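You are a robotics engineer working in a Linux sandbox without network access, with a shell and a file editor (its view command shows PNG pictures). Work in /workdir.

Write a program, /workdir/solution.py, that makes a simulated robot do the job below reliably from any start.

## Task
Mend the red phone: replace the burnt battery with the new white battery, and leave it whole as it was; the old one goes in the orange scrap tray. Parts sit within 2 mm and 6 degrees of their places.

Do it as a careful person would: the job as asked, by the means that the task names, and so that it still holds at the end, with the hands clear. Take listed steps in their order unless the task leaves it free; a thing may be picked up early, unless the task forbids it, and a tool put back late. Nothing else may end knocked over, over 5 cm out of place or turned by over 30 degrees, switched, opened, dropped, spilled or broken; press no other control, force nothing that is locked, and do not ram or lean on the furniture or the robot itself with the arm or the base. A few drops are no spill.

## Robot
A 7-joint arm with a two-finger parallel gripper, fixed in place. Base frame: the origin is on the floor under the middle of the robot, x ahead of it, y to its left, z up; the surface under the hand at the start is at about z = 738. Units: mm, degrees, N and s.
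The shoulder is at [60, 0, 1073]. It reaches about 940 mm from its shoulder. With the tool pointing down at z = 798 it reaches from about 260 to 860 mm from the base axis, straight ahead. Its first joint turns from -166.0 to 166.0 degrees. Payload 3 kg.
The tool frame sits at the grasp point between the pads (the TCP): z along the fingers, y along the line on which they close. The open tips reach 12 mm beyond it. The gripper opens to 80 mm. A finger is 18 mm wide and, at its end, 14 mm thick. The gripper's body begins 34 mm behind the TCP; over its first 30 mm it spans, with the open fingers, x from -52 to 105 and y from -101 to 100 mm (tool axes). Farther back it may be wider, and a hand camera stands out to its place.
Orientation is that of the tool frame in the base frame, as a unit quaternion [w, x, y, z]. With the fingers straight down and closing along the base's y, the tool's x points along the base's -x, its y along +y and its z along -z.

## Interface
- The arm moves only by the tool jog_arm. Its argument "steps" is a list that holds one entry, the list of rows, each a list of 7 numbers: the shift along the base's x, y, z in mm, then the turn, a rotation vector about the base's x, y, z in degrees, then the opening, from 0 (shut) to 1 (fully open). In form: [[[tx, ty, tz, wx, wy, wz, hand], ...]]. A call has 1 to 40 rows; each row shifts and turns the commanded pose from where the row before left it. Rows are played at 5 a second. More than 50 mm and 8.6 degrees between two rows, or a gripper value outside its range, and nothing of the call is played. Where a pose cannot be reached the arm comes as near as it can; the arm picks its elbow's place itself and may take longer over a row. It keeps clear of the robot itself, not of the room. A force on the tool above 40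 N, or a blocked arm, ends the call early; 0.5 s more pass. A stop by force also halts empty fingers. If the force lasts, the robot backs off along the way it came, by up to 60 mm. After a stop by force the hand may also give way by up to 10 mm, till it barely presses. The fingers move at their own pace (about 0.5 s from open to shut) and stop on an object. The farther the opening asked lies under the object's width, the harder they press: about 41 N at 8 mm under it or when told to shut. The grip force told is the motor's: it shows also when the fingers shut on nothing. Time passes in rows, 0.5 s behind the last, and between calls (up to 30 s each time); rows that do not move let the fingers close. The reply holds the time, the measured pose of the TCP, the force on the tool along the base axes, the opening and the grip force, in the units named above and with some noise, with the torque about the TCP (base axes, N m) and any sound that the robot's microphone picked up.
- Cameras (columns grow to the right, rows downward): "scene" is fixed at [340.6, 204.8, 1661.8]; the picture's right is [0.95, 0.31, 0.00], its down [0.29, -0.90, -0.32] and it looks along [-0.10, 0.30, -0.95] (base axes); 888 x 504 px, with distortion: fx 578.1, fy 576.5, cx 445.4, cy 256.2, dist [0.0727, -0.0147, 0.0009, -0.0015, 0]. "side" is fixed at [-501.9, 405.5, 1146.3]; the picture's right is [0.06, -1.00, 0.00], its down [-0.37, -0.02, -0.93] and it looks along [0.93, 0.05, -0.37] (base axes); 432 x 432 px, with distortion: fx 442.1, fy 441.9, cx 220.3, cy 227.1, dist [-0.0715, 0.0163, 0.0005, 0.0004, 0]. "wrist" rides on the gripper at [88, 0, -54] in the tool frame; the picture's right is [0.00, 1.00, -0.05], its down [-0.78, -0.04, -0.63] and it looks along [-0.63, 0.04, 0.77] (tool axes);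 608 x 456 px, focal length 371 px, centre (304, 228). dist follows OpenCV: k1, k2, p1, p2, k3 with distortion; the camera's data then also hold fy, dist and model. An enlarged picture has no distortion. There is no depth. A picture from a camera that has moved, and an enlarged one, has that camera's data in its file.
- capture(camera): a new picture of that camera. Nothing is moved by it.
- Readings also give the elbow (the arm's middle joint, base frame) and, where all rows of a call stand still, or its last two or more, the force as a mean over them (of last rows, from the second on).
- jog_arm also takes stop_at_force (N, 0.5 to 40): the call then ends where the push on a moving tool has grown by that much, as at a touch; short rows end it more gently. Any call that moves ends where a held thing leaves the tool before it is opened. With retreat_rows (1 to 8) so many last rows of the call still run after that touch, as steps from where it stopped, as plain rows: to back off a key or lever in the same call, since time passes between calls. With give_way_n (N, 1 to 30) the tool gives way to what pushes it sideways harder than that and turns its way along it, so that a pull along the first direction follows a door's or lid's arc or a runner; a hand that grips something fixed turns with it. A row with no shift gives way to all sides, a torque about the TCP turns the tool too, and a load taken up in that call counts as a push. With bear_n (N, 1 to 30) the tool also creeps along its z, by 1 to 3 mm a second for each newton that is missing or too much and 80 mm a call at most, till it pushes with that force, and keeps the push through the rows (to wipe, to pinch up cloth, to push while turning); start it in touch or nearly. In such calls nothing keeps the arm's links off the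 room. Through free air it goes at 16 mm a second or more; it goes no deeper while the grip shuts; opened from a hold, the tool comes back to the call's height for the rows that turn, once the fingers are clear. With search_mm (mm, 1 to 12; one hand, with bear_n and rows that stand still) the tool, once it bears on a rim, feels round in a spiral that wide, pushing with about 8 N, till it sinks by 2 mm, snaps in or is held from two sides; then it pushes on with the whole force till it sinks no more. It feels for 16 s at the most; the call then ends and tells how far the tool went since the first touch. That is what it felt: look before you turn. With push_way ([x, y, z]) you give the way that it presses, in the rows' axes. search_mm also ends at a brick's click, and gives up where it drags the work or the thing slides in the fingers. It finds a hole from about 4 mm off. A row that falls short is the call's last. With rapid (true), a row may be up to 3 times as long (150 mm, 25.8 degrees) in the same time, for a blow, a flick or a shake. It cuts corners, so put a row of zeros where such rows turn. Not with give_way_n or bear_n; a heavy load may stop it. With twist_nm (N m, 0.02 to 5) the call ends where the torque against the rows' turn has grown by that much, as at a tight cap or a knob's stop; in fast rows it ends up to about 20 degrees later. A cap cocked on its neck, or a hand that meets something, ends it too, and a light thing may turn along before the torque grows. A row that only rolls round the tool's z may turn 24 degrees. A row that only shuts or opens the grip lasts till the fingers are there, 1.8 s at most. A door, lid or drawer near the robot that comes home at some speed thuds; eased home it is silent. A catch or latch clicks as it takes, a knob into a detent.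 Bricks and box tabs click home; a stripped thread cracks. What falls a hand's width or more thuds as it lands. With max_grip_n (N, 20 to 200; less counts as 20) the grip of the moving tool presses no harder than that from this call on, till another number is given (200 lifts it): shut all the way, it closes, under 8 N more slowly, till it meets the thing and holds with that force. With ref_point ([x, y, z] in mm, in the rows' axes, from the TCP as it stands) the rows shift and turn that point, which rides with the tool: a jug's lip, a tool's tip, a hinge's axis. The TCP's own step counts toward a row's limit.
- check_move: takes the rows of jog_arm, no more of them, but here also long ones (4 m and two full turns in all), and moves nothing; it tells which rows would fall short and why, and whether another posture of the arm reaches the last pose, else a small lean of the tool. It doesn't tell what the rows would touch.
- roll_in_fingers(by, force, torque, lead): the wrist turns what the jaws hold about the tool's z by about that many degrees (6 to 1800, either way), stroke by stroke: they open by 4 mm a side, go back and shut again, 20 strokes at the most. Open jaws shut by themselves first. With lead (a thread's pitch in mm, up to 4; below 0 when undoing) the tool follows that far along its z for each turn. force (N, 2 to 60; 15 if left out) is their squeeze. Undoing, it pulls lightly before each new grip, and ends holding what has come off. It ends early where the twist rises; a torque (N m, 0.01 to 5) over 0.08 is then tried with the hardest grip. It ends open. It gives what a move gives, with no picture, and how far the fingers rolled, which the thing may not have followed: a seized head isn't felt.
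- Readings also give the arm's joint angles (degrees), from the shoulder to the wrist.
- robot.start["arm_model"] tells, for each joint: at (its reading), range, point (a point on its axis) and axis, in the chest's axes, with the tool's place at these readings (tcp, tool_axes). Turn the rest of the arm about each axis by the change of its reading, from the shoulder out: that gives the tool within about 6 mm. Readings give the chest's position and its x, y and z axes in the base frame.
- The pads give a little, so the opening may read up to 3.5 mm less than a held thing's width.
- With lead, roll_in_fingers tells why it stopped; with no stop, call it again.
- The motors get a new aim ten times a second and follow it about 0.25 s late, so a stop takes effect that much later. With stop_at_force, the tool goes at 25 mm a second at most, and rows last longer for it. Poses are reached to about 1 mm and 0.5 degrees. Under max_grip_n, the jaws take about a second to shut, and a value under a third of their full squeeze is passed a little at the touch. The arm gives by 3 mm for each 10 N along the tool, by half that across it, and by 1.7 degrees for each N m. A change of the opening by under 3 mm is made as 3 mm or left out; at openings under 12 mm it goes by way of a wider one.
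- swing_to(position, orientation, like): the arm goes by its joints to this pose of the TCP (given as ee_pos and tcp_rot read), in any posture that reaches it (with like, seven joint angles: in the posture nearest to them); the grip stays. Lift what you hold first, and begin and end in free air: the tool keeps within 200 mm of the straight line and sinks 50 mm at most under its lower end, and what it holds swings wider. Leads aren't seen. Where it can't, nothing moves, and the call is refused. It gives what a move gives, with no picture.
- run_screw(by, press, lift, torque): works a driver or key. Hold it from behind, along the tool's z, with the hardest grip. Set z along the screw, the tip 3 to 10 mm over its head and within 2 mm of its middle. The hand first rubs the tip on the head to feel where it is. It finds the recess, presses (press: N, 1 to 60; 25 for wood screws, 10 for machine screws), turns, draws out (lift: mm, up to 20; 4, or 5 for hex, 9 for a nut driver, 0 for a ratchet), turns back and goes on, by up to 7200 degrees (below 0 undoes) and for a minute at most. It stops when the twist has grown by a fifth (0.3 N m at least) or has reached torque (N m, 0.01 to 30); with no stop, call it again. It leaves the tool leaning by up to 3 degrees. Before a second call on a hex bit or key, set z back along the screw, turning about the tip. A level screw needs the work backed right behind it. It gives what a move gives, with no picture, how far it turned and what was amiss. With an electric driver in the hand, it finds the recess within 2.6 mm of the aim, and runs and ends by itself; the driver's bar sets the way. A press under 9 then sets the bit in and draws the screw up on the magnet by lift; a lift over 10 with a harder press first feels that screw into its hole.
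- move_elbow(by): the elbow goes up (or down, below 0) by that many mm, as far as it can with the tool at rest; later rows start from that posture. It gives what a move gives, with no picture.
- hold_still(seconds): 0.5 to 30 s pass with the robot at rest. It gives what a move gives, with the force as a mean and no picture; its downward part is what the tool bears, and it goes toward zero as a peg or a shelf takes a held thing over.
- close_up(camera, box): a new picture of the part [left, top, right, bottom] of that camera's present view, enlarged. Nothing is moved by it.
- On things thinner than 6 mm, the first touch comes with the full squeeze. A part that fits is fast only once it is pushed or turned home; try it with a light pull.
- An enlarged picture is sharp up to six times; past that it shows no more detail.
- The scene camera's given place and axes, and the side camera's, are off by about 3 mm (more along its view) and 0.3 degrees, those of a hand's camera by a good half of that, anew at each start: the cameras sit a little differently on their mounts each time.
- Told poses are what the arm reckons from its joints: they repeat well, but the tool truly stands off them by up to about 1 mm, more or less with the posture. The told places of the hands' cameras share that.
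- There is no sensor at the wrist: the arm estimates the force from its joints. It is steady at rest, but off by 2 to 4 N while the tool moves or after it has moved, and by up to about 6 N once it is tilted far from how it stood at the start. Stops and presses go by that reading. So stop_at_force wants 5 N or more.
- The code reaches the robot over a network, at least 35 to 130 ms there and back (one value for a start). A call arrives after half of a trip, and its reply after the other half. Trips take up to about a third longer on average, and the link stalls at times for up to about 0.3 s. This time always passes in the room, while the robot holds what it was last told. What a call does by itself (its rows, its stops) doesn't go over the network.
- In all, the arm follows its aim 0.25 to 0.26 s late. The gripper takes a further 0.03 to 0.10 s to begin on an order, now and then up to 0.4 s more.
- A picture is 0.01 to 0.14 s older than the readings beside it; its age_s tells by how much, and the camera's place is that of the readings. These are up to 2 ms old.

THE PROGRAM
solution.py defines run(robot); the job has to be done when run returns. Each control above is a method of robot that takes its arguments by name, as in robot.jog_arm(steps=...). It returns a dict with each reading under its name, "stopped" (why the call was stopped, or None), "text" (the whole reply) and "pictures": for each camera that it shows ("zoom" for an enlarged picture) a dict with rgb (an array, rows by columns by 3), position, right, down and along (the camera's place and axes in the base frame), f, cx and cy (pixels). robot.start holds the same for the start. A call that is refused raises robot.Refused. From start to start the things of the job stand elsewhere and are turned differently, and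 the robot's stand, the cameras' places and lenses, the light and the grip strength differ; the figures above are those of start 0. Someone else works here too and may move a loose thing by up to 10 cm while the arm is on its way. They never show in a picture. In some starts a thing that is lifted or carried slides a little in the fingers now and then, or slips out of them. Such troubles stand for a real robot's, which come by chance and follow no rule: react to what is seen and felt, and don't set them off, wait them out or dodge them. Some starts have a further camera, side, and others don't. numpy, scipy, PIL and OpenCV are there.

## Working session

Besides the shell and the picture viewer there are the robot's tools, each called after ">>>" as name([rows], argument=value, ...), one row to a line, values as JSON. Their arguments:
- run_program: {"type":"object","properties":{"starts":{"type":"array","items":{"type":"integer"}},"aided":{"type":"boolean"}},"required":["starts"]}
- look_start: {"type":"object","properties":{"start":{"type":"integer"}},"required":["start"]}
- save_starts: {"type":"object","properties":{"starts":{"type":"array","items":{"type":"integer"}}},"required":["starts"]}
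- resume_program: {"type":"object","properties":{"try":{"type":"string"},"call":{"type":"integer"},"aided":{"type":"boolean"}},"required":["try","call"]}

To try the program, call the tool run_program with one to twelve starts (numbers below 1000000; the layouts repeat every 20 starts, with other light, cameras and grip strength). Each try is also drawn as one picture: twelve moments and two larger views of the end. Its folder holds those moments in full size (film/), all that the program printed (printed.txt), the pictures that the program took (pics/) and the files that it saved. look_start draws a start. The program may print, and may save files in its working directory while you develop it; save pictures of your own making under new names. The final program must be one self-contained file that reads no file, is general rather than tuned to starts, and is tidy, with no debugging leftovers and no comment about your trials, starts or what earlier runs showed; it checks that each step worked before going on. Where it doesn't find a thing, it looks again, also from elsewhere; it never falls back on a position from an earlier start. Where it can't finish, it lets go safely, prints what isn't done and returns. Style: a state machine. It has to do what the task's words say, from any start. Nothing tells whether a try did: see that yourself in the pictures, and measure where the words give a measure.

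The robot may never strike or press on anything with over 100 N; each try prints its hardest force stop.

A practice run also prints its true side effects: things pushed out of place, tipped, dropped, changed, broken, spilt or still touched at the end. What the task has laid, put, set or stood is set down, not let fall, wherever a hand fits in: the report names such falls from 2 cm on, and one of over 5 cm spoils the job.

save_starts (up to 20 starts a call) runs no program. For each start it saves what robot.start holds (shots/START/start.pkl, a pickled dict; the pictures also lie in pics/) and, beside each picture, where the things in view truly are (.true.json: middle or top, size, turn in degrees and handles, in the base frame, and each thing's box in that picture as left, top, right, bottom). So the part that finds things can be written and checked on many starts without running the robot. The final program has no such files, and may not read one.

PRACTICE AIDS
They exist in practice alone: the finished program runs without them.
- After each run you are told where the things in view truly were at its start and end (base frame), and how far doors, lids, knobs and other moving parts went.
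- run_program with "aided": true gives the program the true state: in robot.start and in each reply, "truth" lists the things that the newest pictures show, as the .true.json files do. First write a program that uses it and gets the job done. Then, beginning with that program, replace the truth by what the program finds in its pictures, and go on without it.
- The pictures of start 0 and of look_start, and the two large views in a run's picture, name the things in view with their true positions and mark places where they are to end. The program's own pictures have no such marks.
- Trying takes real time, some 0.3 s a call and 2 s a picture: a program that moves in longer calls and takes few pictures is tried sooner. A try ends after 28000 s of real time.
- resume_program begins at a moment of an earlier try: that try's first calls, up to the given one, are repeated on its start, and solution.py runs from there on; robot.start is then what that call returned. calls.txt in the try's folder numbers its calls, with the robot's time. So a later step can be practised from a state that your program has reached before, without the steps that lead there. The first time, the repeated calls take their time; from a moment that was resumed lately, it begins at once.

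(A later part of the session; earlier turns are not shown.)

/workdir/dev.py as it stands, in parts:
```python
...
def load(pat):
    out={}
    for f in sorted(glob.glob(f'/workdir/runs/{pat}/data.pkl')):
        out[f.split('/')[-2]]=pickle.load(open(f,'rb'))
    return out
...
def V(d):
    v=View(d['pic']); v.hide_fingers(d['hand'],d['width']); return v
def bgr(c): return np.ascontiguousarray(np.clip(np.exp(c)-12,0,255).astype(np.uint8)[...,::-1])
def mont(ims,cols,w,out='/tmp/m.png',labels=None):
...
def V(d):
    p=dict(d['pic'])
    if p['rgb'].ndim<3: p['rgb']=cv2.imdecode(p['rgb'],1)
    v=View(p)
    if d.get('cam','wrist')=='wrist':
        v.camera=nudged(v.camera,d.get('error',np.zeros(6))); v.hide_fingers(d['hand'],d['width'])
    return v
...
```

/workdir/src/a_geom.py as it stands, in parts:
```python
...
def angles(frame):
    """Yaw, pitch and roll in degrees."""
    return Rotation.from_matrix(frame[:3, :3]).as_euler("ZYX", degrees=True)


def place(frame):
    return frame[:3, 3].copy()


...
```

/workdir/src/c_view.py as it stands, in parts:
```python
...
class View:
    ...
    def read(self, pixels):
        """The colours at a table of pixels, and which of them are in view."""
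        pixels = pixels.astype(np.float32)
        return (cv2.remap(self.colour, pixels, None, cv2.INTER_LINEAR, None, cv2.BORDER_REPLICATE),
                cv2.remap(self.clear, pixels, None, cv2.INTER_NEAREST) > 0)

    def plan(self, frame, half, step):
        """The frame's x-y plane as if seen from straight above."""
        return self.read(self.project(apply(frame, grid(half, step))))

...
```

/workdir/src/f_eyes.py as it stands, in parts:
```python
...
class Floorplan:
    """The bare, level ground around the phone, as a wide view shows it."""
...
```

```bash
cd /workdir && cat src/c_view.py src/d_fit.py src/z_debug.py; cat lg.sh ed.py; cat dev.py
```

```text
# ------------------------------------------------------------------ seeing

RED = np.array([1.0, -1.0, 0.0])        # weights on the logarithms of red, green and blue
WARM = np.array([1.0, 0.0, -1.0])
GREEN = np.array([-0.7, 1.0, -0.3])
BLUE = np.array([0.0, 0.0, 1.0])
LIGHT = np.array([0.34, 0.33, 0.33])
UNSEEN = 0.4                            # what a hidden border counts; a clear one counts 1


def grid(half, step):
    """Points that cover a rectangle of a frame's x-y plane, as rows of y."""
    x, y = np.meshgrid(*(np.arange(-int(h / step), int(h / step) + 1) * step for h in half))
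    return np.dstack([x, y, np.zeros_like(x)])


def corners(low, high):
    return np.array(np.meshgrid(*zip(low, high))).reshape(3, -1).T


class View:
    """A picture with its camera; tells the colour seen at places in the room."""

    def __init__(self, picture):
        self.colour = np.log(picture["rgb"].astype(np.float32) + 12)
        self.clear = np.ones(self.colour.shape[:2], np.uint8)
        self.camera = pose(picture["position"])
        self.camera[:3, :3] = np.transpose([picture[axis] for axis in ("right", "down", "along")])
        self.focal = np.array([picture["f"], picture.get("fy", picture["f"])])
        self.middle = np.array([picture["cx"], picture["cy"]]) - 0.5
        self.distortion = picture.get("dist", np.zeros(5))

    def project(self, points, camera=None):
        local = apply(np.linalg.inv(self.camera if camera is None else camera), points)
        x, y = np.moveaxis(np.clip(local[..., :2] / np.maximum(local[..., 2:], 1), -1.2, 1.2), -1, 0)
        k1, k2, p1, p2, k3 = self.distortion
        r2 = x * x + y * y
        gain = 1 + r2 * (k1 + r2 * (k2 + r2 * k3))
        bent = np.stack([x * gain + 2 * p1 * x * y + p2 * (r2 + 2 * x * x),
                         y * gain + 2 * p2 * x * y + p1 * (r2 + 2 * y * y)], -1)
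        return bent * self.focal + self.middle

    def hide(self, points):
        """Leaves out the part of the picture that these points enclose."""
        hull = cv2.convexHull(np.round(self.project(points)).astype(np.int32))
        cv2.fillConvexPoly(self.clear, hull, 0)

    def read(self, pixels):
        """The colours at a table of pixels, and which of them are in view."""
        pixels = pixels.astype(np.float32)
        return (cv2.remap(self.colour, pixels, None, cv2.INTER_LINEAR, None, cv2.BORDER_REPLICATE),
                cv2.remap(self.clear, pixels, None, cv2.INTER_NEAREST) > 0)

    def plan(self, frame, half, step):
        """The frame's x-y plane as if seen from straight above."""
        return self.read(self.project(apply(frame, grid(half, step))))

    def hide_fingers(self, hand, width):
        for side in (-1, 1):
            tip = corners((-11, width / 2 - 1.5, -1.5), (11, width / 2 + 16, 22))
            shank = corners((-12, width / 2 + 2, 20), (12, width / 2 + 20, 20))
            root = corners((-14, width / 2, 48), (14, width / 2 + 30, 48))
            for points in (tip, np.vstack([shank, root])):
                self.hide(apply(hand, points * (1, side, 1)))


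@dataclass
class Patch:
    """A rounded rectangle or a disc on a thing's top that stands out by its colour."""
    cue: np.ndarray             # weighted so that a clear contrast comes to 1
    half: tuple
    corner: float
    middle: tuple = (0.0, 0.0)
    wall: float = 0.0           # the depth of side walls of the same colour
    bold: bool = True           # whether it helps in a rough search

    def outline(self, per_side):
        """Points on the border and their outward normals, side after side."""
        along = np.tile(np.linspace(-1, 1, 2 * per_side + 1)[1::2], 4)
        turn = np.radians(np.repeat([0, 90, 180, 270], per_side))
        if self.corner >= max(self.half):
            turn += along * np.pi / 4
        normals = np.column_stack([np.cos(turn), np.sin(turn), 0 * turn])
        half = np.append(self.half, 0)
        sideways = np.cross(UP, normals) * along[:, None] * (half - self.corner)
        return np.append(self.middle, 0) + normals * half + sideways, normals

    def seen_outline(self, per_side, frame, scale, eye):
        """The outline as an eye sees it: at the foot of the walls that face the eye."""
        points, normals = self.outline(per_side)
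        facing = ((apply(np.linalg.inv(frame), eye) - scale * points) * normals).sum(1) > 0
        return points - np.outer(facing * self.wall, UP), normals


def spot(view, patches, scale, around, half, step, slack, turns):
    """Where in a plane the patches show best: (score, frame) pairs, the best first."""
    patches = [patch for patch in patches if patch.bold]
    margin = int((scale * max(np.hypot(*np.add(patch.half, np.abs(patch.middle)))
                              for patch in patches) + slack) / step) + 2
    colour, seen = view.plan(around, np.add(half, margin * step), step)
    colour = cv2.GaussianBlur(colour, None, max(0.7, 0.3 * slack / step))
    rows, columns = np.subtract(seen.shape, 2 * margin)
    cues = [np.where(seen, colour @ patch.cue, np.nan).astype(np.float32) for patch in patches]

    def shifted(cue, point):
        left, top = np.round(point[:2] / step).astype(int) + margin
        return cue[top:top + rows, left:left + columns]

    scores = []
    for turn in turns:
        sides = []
        for patch, cue in zip(patches, cues):
            points, normals = (apply(pose(yaw=turn), part) for part in patch.outline(4))
            inward = min(slack, 0.7 * min(patch.half))
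            contrast = np.array([shifted(cue, scale * point - inward * normal)
                                 - shifted(cue, scale * point + slack * normal)
                                 for point, normal in zip(points, normals)])
            contrast = np.where(np.isnan(contrast), np.float32(UNSEEN), np.clip(contrast, -0.5, 1))
            sides.extend(contrast.reshape(4, 4, rows, columns).mean(1))
        scores.append(0.75 * np.mean(sides, 0) + 0.25 * np.min(sides, 0))
    scores = np.array(scores)
    ranking = scores + ndimage.gaussian_filter(scores, (0.8, slack / step, slack / step), mode="nearest")
    points, found = grid(half, step), []
    for _ in range(4):
        turn, row, column = np.unravel_index(ranking.argmax(), ranking.shape)
        found.append((float(scores[turn, row, column]), around @ pose(points[row, column], turns[turn])))
        ranking[:, np.linalg.norm(points - points[row, column], axis=2) < 30] = -9
    return found


def trace(view, camera, patch, frame, scale, reach):
    """Finds a patch's border near where it should be.

    Gives the points that were found, their pixels and their normals in the
    picture, and the share of the border in view that was found.
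    """
    points, normals = patch.seen_outline(12, frame, scale, place(camera))
    middle = view.project(apply(frame, scale * points), camera)
    along = view.project(apply(frame, scale * points + np.cross(UP, normals)), camera) - middle
    along /= np.linalg.norm(along, axis=1, keepdims=True) + 1e-9
    across = along[:, ::-1] * (-1, 1)
    per_mm = ((view.project(apply(frame, scale * points + normals), camera) - middle) * across).sum(1)
    window = np.maximum(reach * per_mm, 2.0)
    offsets = np.arange(-min(window.max(), 60) - 4, min(window.max(), 60) + 4, 0.25)
    lines = middle[:, None] + offsets[:, None] * across[:, None]
    colours, seen = zip(*(view.read(lines + shift * along[:, None]) for shift in range(-3, 4)))
    colours, seen = np.mean(colours, 0), np.all(seen, 0)
    drop = -ndimage.gaussian_filter1d(colours @ patch.cue, 5, order=1, mode="nearest") * 18
    rating = drop * seen * np.clip(1 - 0.5 * (offsets / window[:, None]) ** 2, 0, 1)
    rating *= np.abs(offsets) <= window[:, None]
    best, each = rating.argmax(1), np.arange(len(points))
    slope = ndimage.gaussian_filter1d(np.exp(colours), 2, axis=1, order=1, mode="nearest")
    weight = np.maximum((slope * slope[each, best][:, None]).sum(2), 0) ** 2
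    weight *= np.abs(offsets - offsets[best, None]) < 2.6
    offset = (weight * offsets).sum(1) / (weight.sum(1) + 1e-9)
    in_view = (seen | (np.abs(offsets) > 3)).all(1)
    good = in_view & (rating[each, best] > 0.3)
    pixels = middle + offset[:, None] * across
    return points[good], pixels[good], across[good], int(in_view.sum())


@dataclass
class Fit:
    frame: np.ndarray
    scale: float
    camera_error: np.ndarray
    support: float      # the share of the outline in view that agrees
    in_view: float      # the share of the outline that is in view


def fit(views, patches, frame, scale, play, reaches, scale_play=0.0, camera_play=(0,) * 6):
    """Fits the patches' borders to the views; each play tells how far a guess may be off."""
    plays = np.concatenate([play, [scale_play], camera_play])
    free = plays > 0

    def unpack(values):
        change = np.zeros(13)
        change[free] = values * plays[free]
        return nudged(frame, change[:6]), scale + change[6], change[7:]

    def misses(values):
        now, size, error = unpack(values)
        return np.concatenate([
            ((view.project(apply(now, size * points), nudged(view.camera, error)) - pixels) * across).sum(1)
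            for view, (points, pixels, across, _) in borders])

    def residuals(values):
        miss = misses(values)
        return np.append(2 * spread * np.sign(miss) * np.sqrt(np.log1p((miss / spread) ** 2)), values)

    solution = np.zeros(free.sum())
    for reach in reaches:
        guess, guessed_scale, camera_error = unpack(solution)
        borders = [(view, trace(view, nudged(view.camera, camera_error), patch, guess, guessed_scale, reach))
                   for view in views for patch in patches]
        spread = 0.7 * reach
        solution = least_squares(residuals, solution, max_nfev=30).x
    in_view = sum(border[3] for _, border in borders)
    agreeing = np.exp(-(misses(solution) / 1.5) ** 2).sum()
    return Fit(*unpack(solution), agreeing / max(in_view, 1), in_view / (48 * len(borders)))



# ---- practice only
import pickle, traceback
def run(robot):
    np.set_printoptions(precision=1, suppress=True, linewidth=200)
    log=open('log.txt','w'); D=[]; T={}; G=globals()
    def L(*a): print(*a,file=log,flush=True)
    R=Repair(robot); st=['']
    def rel(f):
        r=f if R.cover.seat is None else between(R.cover.seat,f)
        return f'{place(r)}{angles(r)}'
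    def truth(n):
        t=T.get(n)
        return '' if not t else 'T'+rel(pose(t['centre'][:2]+[t['foot_top_z'][1]],t['yaw']))+f" tilt {t['tilt']}"
    class Rob:
        start=robot.start; Refused=robot.Refused; n=0
        def jog_arm(s,**k):
            r=robot.jog_arm(**k); s.n+=1; R.arm.reading=r
            L('  ',s.n,r['time'],rel(R.arm.hand),'F',np.array(r['force']),'w',r['gripper_width'],r['grip_force'],r.get('heard') or '',(r['stopped'] or '')[:70], 'SHORT '+r['text'][:300] if 'short' in r['text'] else '')
            return r
        def capture(s,camera):
            r=robot.capture(camera=camera); s.n+=1; T.clear()
            for t in r.get('truth',[]): T[t['name']]=t
            name=R.part.name if R.jobs else ''
            p=dict(r['pictures'][camera]); p['rgb']=cv2.imencode('.png',p['rgb'])[1]
            D.append(dict(n=s.n,state=st[0],job=8-len(R.jobs),cam=camera,pic=p,hand=R.arm.hand,width=R.arm.width,truth=dict(T),error=R.eyes.error,held=R.held,bench=R.bench,
                          things={t.name:(t.frame,t.seat,t.scale) for t in (R.cover,R.inner,R.link,R.old,R.new,R.tray)}))
            L('  ',s.n,'PIC',len(D)-1,camera,truth(name))
            return r
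        def __getattr__(s,k): return getattr(robot,k)
    R.robot=R.arm.robot=R.eyes.robot=Rob()
    f0,s0=G['fit'],G['spot']
    def fit_(*a,**k):
        r=f0(*a,**k)
        if R.held is not None and a[1] is R.part.patches: return r
        L('   fit',rel(r.frame),'s %.3f sup %.2f view %.2f'%(r.scale,r.support,r.in_view),r.camera_error if r.camera_error.any() else '', 'inhand %s%s'%(place(between(R.arm.hand,r.frame)),angles(between(R.arm.hand,r.frame))) if R.held is not None else ''); return r
    def spot_(*a,**k):
        r=s0(*a,**k); L('   spot',[round(s,2) for s,_ in r],rel(r[0][1])); return r
    G['fit'],G['spot']=fit_,spot_
    def wrapstate(n):
        m=getattr(Repair,n)
        def w(self):
            st[0]=n; L(n,self.part.name if self.jobs else '')
            try: return m(self)
            except Trouble as t: L('TROUBLE',t); raise
        w.__name__=n; setattr(Repair,n,w)
    for n in 'find_phone measure_phone begin_job search locate grip lift park scrap insert press inspect recover give_up finish'.split(): wrapstate(n)
    ch=R.check_hold
    def ch_():
        b=R.held; v=ch(); L('   held',place(R.held),angles(R.held),'SLID' if np.linalg.norm(place(b)-place(R.held))>1.2 else ''); return v
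    R.check_hold=ch_
    R.jobs=[(p,getattr(R,s.__name__)) for p,s in R.jobs]
    try: R.run()
    except Exception: traceback.print_exc(); L(traceback.format_exc())
    pickle.dump(D,open('data.pkl','wb'))
#!/bin/bash
# lg.sh run from to : compact log lines
sed -E 's/\[ +/[/g; s/ +\]/]/g; s/ +/ /g; s/stopped in row ([0-9]+): /S\1 /; s/-0\.([] ])/0\1/g; s/([0-9])\.([] ])/\1\2/g' runs/$1*/log.txt | cut -c1-${4:-125} | awk -v a=$2 -v b=$3 'NR>=a&&NR<=b'
def ed(f,*pairs):
    p='/workdir/src/'+f; s=open(p).read()
    for a,b in zip(pairs[::2],pairs[1::2]):
        assert s.count(a)==1,(f,s.count(a),a)
        s=s.replace(a,b)
    open(p,'w').write(s)
import pickle,glob,sys,time
exec(''.join(open(f).read() for f in sorted(glob.glob('/workdir/src/[a-y]*.py'))))
np.set_printoptions(precision=1,suppress=True,linewidth=200)
def load(pat):
    out={}
    for f in sorted(glob.glob(f'/workdir/runs/{pat}/data.pkl')):
        out[f.split('/')[-2]]=pickle.load(open(f,'rb'))
    return out
def TP(t): return pose(t['centre'][:2]+[t['foot_top_z'][1]],t['yaw'])
def V(d):
    v=View(d['pic']); v.hide_fingers(d['hand'],d['width']); return v
def bgr(c): return np.ascontiguousarray(np.clip(np.exp(c)-12,0,255).astype(np.uint8)[...,::-1])
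def mont(ims,cols,w,out='/tmp/m.png',labels=None):
    L=[]
    for k,i in enumerate(ims):
        s=w/i.shape[1]; i=cv2.resize(i,(w,int(i.shape[0]*s)),interpolation=cv2.INTER_AREA if s<1 else cv2.INTER_CUBIC)
        if labels: cv2.putText(i,str(labels[k]),(3,14),0,.45,(0,255,255),1)
        L.append(i)
    h=max(i.shape[0] for i in L); L=[cv2.copyMakeBorder(i,0,h-i.shape[0],0,0,0) for i in L]
    while len(L)%cols: L.append(L[0]*0)
    cv2.imwrite(out,np.vstack([np.hstack(L[k:k+cols]) for k in range(0,len(L),cols)]))
def draw(v,patches,frame,scale,err=np.zeros(6),img=None,k=1,col=(0,255,255)):
    i=cv2.resize(bgr(v.colour),None,fx=k,fy=k,interpolation=cv2.INTER_CUBIC) if img is None else img
    cam=nudged(v.camera,err)
    for p in patches:
        pts,_=p.seen_outline(8,frame,scale,place(cam))
        for x,y in (v.project(apply(frame,scale*pts),cam)+.5)*k-.5: cv2.circle(i,(int(round(x)),int(round(y))),1,col,-1)
    return i
def ruler(c,half,k=8,d=10):
    i=bgr(c); cx,cy=i.shape[1]//2,i.shape[0]//2
    for x in range(-(half[0]//d)*d,half[0]+1,d): cv2.line(i,(cx+k*x,0),(cx+k*x,12),(0,255,255)); cv2.putText(i,str(x),(cx-8+k*x,25),0,.4,(0,255,255))
    for x in range(-(half[1]//d)*d,half[1]+1,d): cv2.line(i,(0,cy+k*x),(12,cy+k*x),(0,255,255)); cv2.putText(i,str(x),(14,cy+4+k*x),0,.4,(0,255,255))
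    return i
def sides(v,patches,frame,scale,reach=1.2):
    """mean outward miss in mm per side (+x,+y,-x,-y) of each patch"""
    out=[]
    for p in patches:
        pts,pix,ac,_=trace(v,v.camera,p,frame,scale,reach)
        P,N=p.seen_outline(12,frame,scale,place(v.camera))
        m=np.full(48,np.nan)
        for q,x,a in zip(pts,pix,ac):
            k=np.argmin(np.linalg.norm(P-q,axis=1)); u=v.project(apply(frame,scale*q))
            m[k]=((x-u)@a)/((v.project(apply(frame,scale*q+N[k]))-u)@a)
        out+=[np.nanmedian(r) if np.isfinite(r).any() else np.nan for r in m.reshape(4,12)]
    return np.array(out)
import json
def PV(path):
    j=json.load(open(path[:-4]+'.json')); j['rgb']=cv2.imread(path)[...,::-1]
    return View({k:(np.array(x) if isinstance(x,list) else x) for k,x in j.items()})
def V(d):
    p=dict(d['pic'])
    if p['rgb'].ndim<3: p['rgb']=cv2.imdecode(p['rgb'],1)
    v=View(p)
    if d.get('cam','wrist')=='wrist':
        v.camera=nudged(v.camera,d.get('error',np.zeros(6))); v.hide_fingers(d['hand'],d['width'])
    return v
TH={t.name:t for t in make_things()}
JOB=['red back cover','black inner cover','orange ribbon link','burnt battery','white battery','orange ribbon link','black inner cover','red back cover']
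def show(d,frame=None,k=1):
    v=V(d); n=JOB[d['job']]; f,seat,s=d['things'][n]
    if d['held'] is not None: f=d['hand']@d['held']
    if frame is not None: f=frame
    return bgr(v.colour) if f is None else draw(v,TH[n].patches,f,s,k=k)
```

```bash
cd /workdir; ls runs | tail -12; for s in 42 43 44 46 47 48; do echo == $s; n=$(grep -n -m1 "^TROUBLE" runs/022_start$s/log.txt | cut -d: -f1); ./lg.sh 022_start$s $((n-14)) $((n+3)) 150; done
```

```text
019_start39
020_start40
021_start40
021_start41
022_start42
022_start43
022_start44
022_start45
022_start46
022_start47
022_start48
022_start49
== 42
 held [-38.8 -0.1 4.2] [0.4 0.5 0.4] SLID
 164 292.6 [-142.8 12.1 11.5][89.9 0 -0.1] F [0 -0.3 0.6] w 12.2 27.6 
insert orange ribbon link
 165 296.0 [41.6 -0.3 11.5][-0.4 -0.4 -0.6] F [-0.2 0.2 -0.2] w 12.2 28.1 
 166 PIC 30 wrist T[3.3 0 14.5][-0.5 0 0] tilt 1
 held [-39 -0.2 4] [0.2 0.6 0.5] 
 167 298.0 [41.9 0.7 11.5][-0.2 -0.4 -0.6] F [0.3 -0.7 0.3] w 12.2 27.5 
 168 299.2 [41.7 -0.4 11.4][-0.2 -0.4 -0.6] F [-0.2 -1.4 0.7] w 12.2 28.1 
 169 300.4 [42.2 -0.1 11.4][-0.2 -0.4 -0.6] F [-0.4 0.2 0.4] w 12.2 27.6 
 170 303.1 [42.2 0 -4.7][-0.2 -0.3 -0.5] F [-1.3 -0.8 2.4] w 12.2 27.9 S11 the force on the tool changed by as much as was ask 
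 171 304.3 [42 0.3 -4.8][-0.2 -0.6 -0.6] F [-2.4 -1.6 6.3] w 12.2 27.8 
 172 305.5 [42.3 0 -4.8][-0.2 -0.6 -0.6] F [-0.3 0.2 4.5] w 12.2 28.2 
 173 306.9 [42.2 0 -5.7][-0.1 -0.5 -0.6] F [0.5 -0.1 3] w 15.8 18.7 
 174 307.9 [42.6 -0.5 4][-0.2 -0.8 -0.5] F [-3 -0.9 1.1] w 14.0 0.0 S3 the held thing left the tool; the commanded pose is 
TROUBLE S3 the held thing left the tool; the commanded pose is now the measured one
recover orange ribbon link
 175 309.0 [42.7 -0.4 12.3][-0.2 -0.8 -0.5] F [-1.9 0.3 -0.8] w 14.0 0.0 
begin_job orange ribbon link
== 43
 held [-39.8 0.4 3.6] [-0.6 0.4 0.1] 
 165 305.1 [-198.4 -11.4 11.8][89.8 0 0.1] F [-0.6 0.5 0.6] w 12.5 26.4 
insert orange ribbon link
 166 308.6 [43.2 -0.3 11.8][0.6 -0.4 -0.1] F [1.7 1.1 -0.9] w 12.5 26.4 
 167 PIC 30 wrist T[3.6 -1.2 14.6][0.3 0 0] tilt 1
 held [-39.9 0.4 3.6] [-0.7 0.2 0.2] 
 168 310.6 [43.1 -0.3 11.8][0.5 -0.4 -0.1] F [1.4 1.4 -0.8] w 12.5 26.6 
 169 313.6 [42.8 0.1 -5][0.5 -0.4 -0.1] F [-1.3 1 2] w 12.5 26.4 S12 the force on the tool changed by as much as was ask 
 170 314.8 [42.7 0.5 -5.1][0.5 -0.3 0.1] F [-0.9 0.5 5.1] w 12.5 26.7 
 171 316.0 [42.8 0.2 -5.1][0.5 -0.3 0] F [-0.9 0.8 3.9] w 12.5 27.0 
 172 317.5 [42.7 0.3 -5.9][1 0.1 -0.2] F [0.5 -0.7 0.5] w 16.7 19.0 
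 173 318.7 [42.5 0.2 -5.8][0.6 -0.2 -0.5] F [6.4 7.8 -22.2] w 16.5 18.4 
press orange ribbon link
 174 319.8 [38.3 0.1 -4][0.2 -1.3 -0.6] F [-2.9 4.2 1.4] w 12.7 23.4 S3 the force on the tool passed its limit at 59 N (the 
TROUBLE S3 the force on the tool passed its limit at 59 N (the readings are from after the stop); the commanded pose is now the measured one
recover orange ribbon link
 175 321.4 [38.6 0.8 -4.2][0.2 -1.2 -0.7] F [-0.7 0.8 0.7] w 16.5 0.1 
 176 322.9 [41.5 0.3 10.4][0.2 -1.2 -0.7] F [0.8 0.6 -0.2] w 16.5 0.1 
== 44
 held [-38.7 0.1 3.4] [-0.2 0.4 0.1] 
 159 287.8 [108.9 70.5 12.1][-0.1 0.1 0.1] F [-0.8 -1.6 -1.6] w 12.2 26.4 
insert orange ribbon link
 160 289.6 [41.7 0.1 12.1][0.4 -0.1 -0.3] F [1 -1.5 0.4] w 12.2 26.7 
 161 PIC 30 wrist T[3.3 0.1 15.2][0.5 0 0] tilt 0
 held [-38.6 0 3.3] [-0.2 0.5 0.2] 
 162 291.3 [41.8 0.2 12.1][0.4 -0.1 -0.2] F [0.9 -1.6 0.5] w 12.2 27.0 
 163 294.3 [41.5 0.6 -4.8][0.4 -0.4 0] F [1 -0.8 1.7] w 12.2 26.3 S12 the force on the tool changed by as much as was ask 
 164 295.5 [41.3 0.8 -5][0.5 -0.4 0] F [0.6 -1.9 5.1] w 12.2 26.8 
 165 296.6 [41.6 0.4 -5][0.4 -0.4 0] F [1.9 -0.7 3.9] w 12.2 26.8 
 166 298.4 [41.8 0.2 -5.8][0.4 -0.8 -0.5] F [1.6 -1.3 0.6] w 16.1 19.6 
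 167 299.6 [41.8 0.3 -5.7][0.3 -0.7 -0.5] F [5.3 7.1 -19.3] w 16.1 18.7 
press orange ribbon link
 168 300.6 [40.9 -0.3 -4.6][0 -1.9 -1] F [-1.5 -0.9 1.2] w 12.3 22.3 S3 the force on the tool passed its limit at 62 N (the 
TROUBLE S3 the force on the tool passed its limit at 62 N (the readings are from after the stop); the commanded pose is now the measured one
recover orange ribbon link
 169 301.8 [40.6 0.1 -5.6][0 -1.9 -0.8] F [2.6 -1 0.9] w 16.1 0.6 
 170 303.1 [40.1 0 10.9][0 -1.9 -0.8] F [-0.4 -0.8 1.6] w 16.1 0.0 
== 46
 159 283.7 [-134.6 -16.7 -13.5][119.5 0.2 0] F [0.1 0.1 -1.3] w 12.0 33.0 
 160 PIC 29 wrist T[-115 -51.7 -10.1][119.8 0 0] tilt 2
 held [-39.6 -0.3 3.9] [0 -0.2 0.4] SLID
 161 285.8 [-134.4 -16.2 12.1][119.5 0.2 0] F [0.4 -1.4 -1.3] w 12.0 32.9 
insert orange ribbon link
 162 289.9 [42.7 0.6 11.9][0.1 0.3 -0.5] F [-0.5 -0.1 -0.5] w 12.0 32.9 
 163 PIC 30 wrist T[3.5 0.1 15.9][0.8 0 0] tilt 1
 held [-39.6 0.1 4] [0 0 0.8] 
 164 291.7 [42.1 -0.2 11.8][0.1 -0.1 -0.7] F [-0.8 0.9 -0.5] w 12.0 33.2 
 165 294.7 [42.4 0.4 -4.6][0.1 -0.1 -0.7] F [-0.7 -0.6 0.8] w 12.0 32.7 S12 the force on the tool changed by as much as was ask 
 166 295.9 [42.3 0.5 -4.7][0.2 0.1 -0.7] F [-1.2 -1.8 4.9] w 12.0 33.5 
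 167 297.1 [42.7 0.1 -4.7][0.1 0 -0.8] F [-0.8 -0.5 2.9] w 12.0 32.5 
 168 298.8 [42.8 0.2 -5.5][0.1 0 -0.9] F [0.1 -0.1 0.5] w 15.9 21.5 
 169 300.0 [43.1 -0.3 4.7][0.1 0 -0.8] F [0.4 0 0] w 12.5 10.4 S3 the held thing left the tool; the commanded pose is 
TROUBLE S3 the held thing left the tool; the commanded pose is now the measured one
recover orange ribbon link
 170 301.1 [42.9 -0.6 12.1][0.1 0 -0.8] F [0.6 0.1 -0.3] w 15.5 0.1 
begin_job orange ribbon link
== 47
 held [-40.2 -0.3 3.6] [0.2 0.1 -0.2] 
 158 285.5 [-197.4 62.8 12.2][105.1 0.2 0.1] F [0.2 0.8 -1.2] w 12.6 31.3 
insert orange ribbon link
 159 289.3 [43.7 -0.4 12.2][0 0.1 0.2] F [0.6 0.1 -0.4] w 12.6 31.0 
 160 PIC 30 wrist T[3.9 0.4 15.5][0.2 0 0] tilt 0
 held [-40.1 0.1 3.7] [0 0.1 0] 
 161 291.1 [43.4 -0.1 12.4][0 -0.2 -0.1] F [1.2 1.3 0] w 12.6 31.1 
 162 294.1 [42.7 0 -5.1][0 -0.3 0] F [0 2.2 0.7] w 12.6 31.1 S12 the force on the tool changed by as much as was ask 
 163 295.2 [42.7 0.2 -5.2][0 -0.1 0] F [-0.8 0.9 4.7] w 12.6 31.1 
 164 296.4 [43 0 -5.2][0 -0.3 0] F [-0.2 4 2.7] w 12.6 31.5 
 165 297.9 [43.1 0.1 -6.1][0 -0.1 0] F [0.3 1.9 0.2] w 16.8 18.7 
 166 299.1 [43.1 0 -6][0 -0.1 -0.2] F [5.6 9.8 -23.6] w 16.8 18.4 
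press orange ribbon link
 167 300.1 [43.1 0 -6][-0.1 -0.8 -0.4] F [1.8 0 -0.1] w 16.8 30.8 S3 the force on the tool passed its limit at 46 N (the 
TROUBLE S3 the force on the tool passed its limit at 46 N (the readings are from after the stop); the commanded pose is now the measured one
recover orange ribbon link
 168 301.2 [42.2 -0.5 -6][-0.1 -0.8 -0.4] F [0.2 1.4 -1.1] w 20.7 0.0 
 169 302.6 [42.4 -0.4 13.1][-0.1 -0.8 -0.4] F [0.4 0.5 -1.3] w 20.7 0.1 
== 48
 held [-38.3 -0.3 3.4] [0.2 0 -0.1] 
 160 291.1 [-176.4 -40.7 11.8][89.6 0.1 0] F [0.1 0 -0.5] w 11.9 32.1 
insert orange ribbon link
 161 294.5 [41.3 0.3 11.3][-0.1 0 -0.1] F [-0.6 -0.2 0.1] w 11.9 32.3 
 162 PIC 30 wrist T[3.4 -0.1 14.4][0.2 0 0] tilt 1
 held [-38.5 -0.4 3.6] [0.2 0 0] 
 163 296.4 [41.1 0.1 11.3][-0.1 0 -0.3] F [-0.6 -0.2 0.1] w 11.9 32.0 
 164 299.4 [41.1 0.5 -4.9][-0.1 0 -0.1] F [-1.3 -0.4 1.3] w 11.9 32.4 S12 the force on the tool changed by as much as was ask 
 165 300.6 [40.9 0.7 -5][0 0 0] F [-1.9 -1.5 4.4] w 11.9 32.0 
 166 301.8 [41.1 0.7 -5][0.2 0.1 0] F [-2.9 -0.4 3.2] w 11.9 31.9 
 167 303.3 [41.1 -0.3 -6][0 0.1 0] F [-1 1.4 0.8] w 16.1 21.4 
 168 304.4 [41.1 -0.3 -6][-0.1 0.1 0] F [3.2 9.8 -17.7] w 16.1 21.7 
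press orange ribbon link
 169 305.6 [36.1 -0.9 -4.4][-0.5 -0.8 -0.5] F [-3.2 0.2 5.3] w 11.9 29.0 S3 the force on the tool passed its limit at 73 N (the 
TROUBLE S3 the force on the tool passed its limit at 73 N (the readings are from after the stop); the commanded pose is now the measured one
recover orange ribbon link
 170 306.6 [38.8 -0.2 -5.6][-0.7 -0.9 -0.3] F [0 0.8 1.1] w 16.1 0.3 
 171 307.9 [38.8 0 10.8][-0.7 -0.9 -0.3] F [-0.7 -0.8 0.4] w 16.1 0.0 
```

```bash
cd /workdir
cat > /tmp/a.py <<'E'
from dev import *
R=load('022_start49')
D=R['022_start49']
for i,d in enumerate(D[:20]): print(i,d['state'],d['job'],d['cam'])
ims=[bgr(V(D[0]).colour)]+[bgr(V(d).colour) for d in D if d['state']=='begin_job'][:2]
d=[d for d in D if d['state']=='begin_job'][1]
fp=Floorplan(V(d),d['bench'])
c,seen=V(d).plan(d['bench'],fp.HALF,fp.STEP)
i=bgr(c); i[~fp.bare]//=2
ims.append(i[::-1])
print(fp.back, place(d['bench']),angles(d['bench']))
mont(ims,2,760)
E
python3 -c "exec(open('/tmp/a.py').read())"
```

```text
0 find_phone 0 scene
1 find_phone 0 wrist
2 find_phone 0 wrist
3 measure_phone 0 wrist
4 measure_phone 0 wrist
5 measure_phone 0 wrist
6 measure_phone 0 wrist
7 begin_job 0 wrist
8 locate 0 wrist
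9 lift 0 wrist
10 park 0 wrist
11 begin_job 1 wrist
12 locate 1 wrist
13 lift 1 wrist
14 begin_job 1 wrist
15 locate 1 wrist
16 begin_job 1 wrist
17 locate 1 wrist
18 locate 1 wrist
19 lift 1 wrist
172.5 [296.4 637.8 739.9] [-43.8   0.    0. ]
```

View /tmp/m.png

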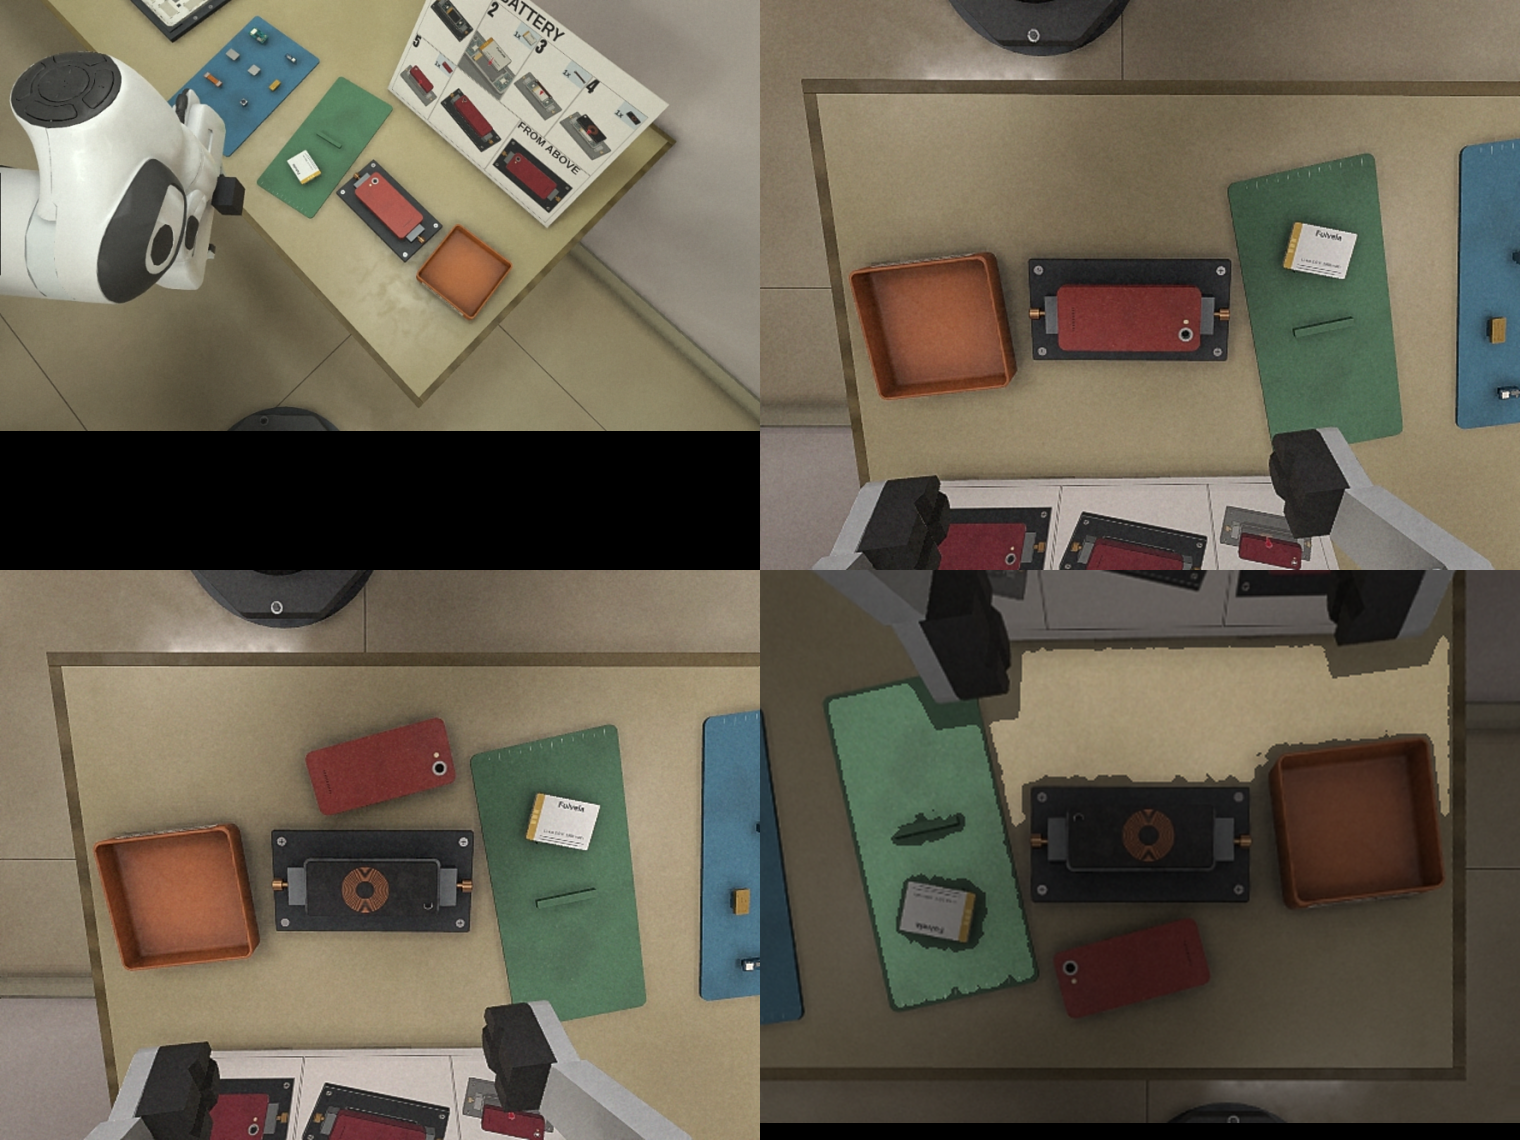

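```bash
cd /workdir && for s in 42 46; do echo == $s; n=$(grep -n -m1 "^TROUBLE" runs/022_start$s/log.txt | cut -d: -f1); ./lg.sh 022_start$s $((n+4)) $((n+22)) 130; done; grep -c SLID runs/022*/log.txt; grep -B3 SLID runs/022_start4[2-6]/log.txt | grep -E "held|PIC" | cut -c1-150 | head -30
```

```text
== 42
locate orange ribbon link
 176 310.4 [2.8 -0.1 38.7][0.1 0.2 0] F [-2.8 0.1 -0.7] w 79.9 0.0 
 177 PIC 31 wrist T[3.3 0 -2.5][0.5 0 0] tilt 0
 spot [0.79, 0.53, 0.54, 0.45] [3.3 1 -1.2][0 0 0]
 spot [0.8, 0.54, 0.51, 0.47] [7.3 0 -6.2][0 0 0]
 spot [0.8, 0.55, 0.52, 0.49] [-1.7 1 3.8][0 0 0]
 spot [0.69, 0.54, 0.52, 0.51] [12.3 4 -11.2][-10 0 0]
 spot [1.0, 0.53, 0.5, 0.38] [-10.7 0 8.8][0 0 0]
 fit [-9.5 0.9 8.6][-1.4 0 0] s 0.990 sup 0.56 view 1.00 
 178 311.8 [29.3 -0.2 38.2][-1.2 0.2 -0.1] F [-1.8 -1.5 2.1] w 40.0 0.0 
 179 317.2 [28.8 0.2 1.9][-1.5 0.2 -0.1] F [-4 1.2 1.2] w 0.0 0.1 
TROUBLE it is not felt where it was seen
recover orange ribbon link
 180 318.4 [28.6 -0.4 12.4][-1.5 0.2 -0.1] F [-1.4 0.2 0.4] w 0.0 0.1 
begin_job orange ribbon link
locate orange ribbon link
 181 319.6 [28.6 -0.4 12.3][-1.5 0.2 -0.1] F [-1.2 0.5 0.2] w 0.0 0.0 
 182 321.0 [-9.4 0.5 48.5][-1.5 0.2 -0.2] F [-0.2 -2.5 0] w 79.9 0.0 
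 183 PIC 32 wrist T[3.3 0 -2.5][0.5 0 0] tilt 0
== 46
locate orange ribbon link
 171 302.5 [3.3 0.1 39.4][0 0.2 -0.1] F [0.6 -0.1 -0.5] w 80.0 0.0 
 172 PIC 31 wrist T[2.1 0 -2.1][0.8 0 0] tilt 0
 spot [0.85, 0.45, 0.45, 0.41] [3.1 0.2 -0.7][0.2 0 0]
 spot [0.86, 0.43, 0.43, 0.39] [7.1 0.2 -5.7][0.2 0 0]
 spot [0.77, 0.51, 0.47, 0.4] [-1.9 0.1 4.3][0.2 0 0]
 spot [0.68, 0.42, 0.38, 0.38] [13.1 4.2 -10.7][-9.8 0 0]
 spot [1.0, 0.52, 0.47, 0.45] [-10.9 -0.9 9.3][0.2 0 0]
 fit [-9.8 0.2 9.1][-1 0 0] s 0.985 sup 0.57 view 1.00 
 173 303.9 [28.9 -0.6 39.7][-0.7 0.1 0] F [-0.2 0.8 -0.4] w 0.0 25.4 
 174 309.3 [28.4 -0.1 2.2][-0.7 0.1 0] F [0.8 0.2 0.1] w 0.0 25.5 
TROUBLE it is not felt where it was seen
recover orange ribbon link
 175 310.4 [28.4 -0.4 12][-0.7 0.1 0] F [1.3 0 -1.7] w 0.0 25.3 
begin_job orange ribbon link
locate orange ribbon link
 176 311.6 [28.4 -0.4 11.9][-0.7 0.1 0] F [1.3 -0.1 -1.9] w 0.0 25.6 
 177 313.0 [-9.8 -0.5 49.2][-0.7 0.2 0.1] F [-0.8 -0.4 -0.9] w 79.6 0.0 
 178 PIC 32 wrist T[2.1 0 -2.1][0.8 0 0] tilt 0
runs/022_start42/log.txt:2
runs/022_start43/log.txt:1
runs/022_start44/log.txt:1
runs/022_start45/log.txt:1
runs/022_start46/log.txt:2
runs/022_start47/log.txt:1
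runs/022_start48/log.txt:1
runs/022_start49/log.txt:1
runs/022_start42/log.txt-   78 PIC 17 wrist T[ 3.3 -0.  13.5][-0.5  0.   0. ] tilt 1
runs/022_start42/log.txt:   held [-39.    0.1   3.2] [0.  1.6 0.3] SLID
runs/022_start42/log.txt-   163 PIC 29 wrist T[-141.9  -26.7  -11.5][90.5  0.   0. ] tilt 0
runs/022_start42/log.txt:   held [-38.8  -0.1   4.2] [0.4 0.5 0.4] SLID
runs/022_start43/log.txt-   85 PIC 17 wrist T[ 2.8 -0.5 14.6][0.3 0.  0. ] tilt 1
runs/022_start43/log.txt:   held [-40.3  -0.1   3.5] [-0.   1.6  0.2] SLID
runs/022_start44/log.txt-   81 PIC 17 wrist T[ 2.6 -0.6 14.2][0.5 0.  0. ] tilt 1
runs/022_start44/log.txt:   held [-39.   -0.2   3.6] [-0.1  1.7  0.3] SLID
runs/022_start45/log.txt-   76 PIC 17 wrist T[ 2.5  0.2 14.4][-0.3  0.   0. ] tilt 1
runs/022_start45/log.txt:   held [-41.1  -0.4   3.2] [-0.1  1.1  0.4] SLID
runs/022_start46/log.txt-   81 PIC 17 wrist T[ 2.8 -0.6 14.9][0.8 0.  0. ] tilt 1
runs/022_start46/log.txt:   held [-39.3  -0.4   3.1] [0.5 1.5 0.1] SLID
runs/022_start46/log.txt-   160 PIC 29 wrist T[-115.   -51.7  -10.1][119.8   0.    0. ] tilt 2
runs/022_start46/log.txt:   held [-39.6  -0.3   3.9] [ 0.  -0.2  0.4] SLID
```

```bash
cd /workdir && cat > /tmp/a.py <<'E'
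from dev import *
R=load('022_start4[2-5]')
ims=[]
for k,D in R.items():
    for st,job in (('locate',3),('lift',3),('scrap',3),('search',4)):
        d=[d for d in D if d['state']==st and d['job']==job][0]
        ims.append(bgr(V(d).colour))
mont(ims,4,440)
E
python3 -c "exec(open('/tmp/a.py').read())"
```

```text
(no output)
```

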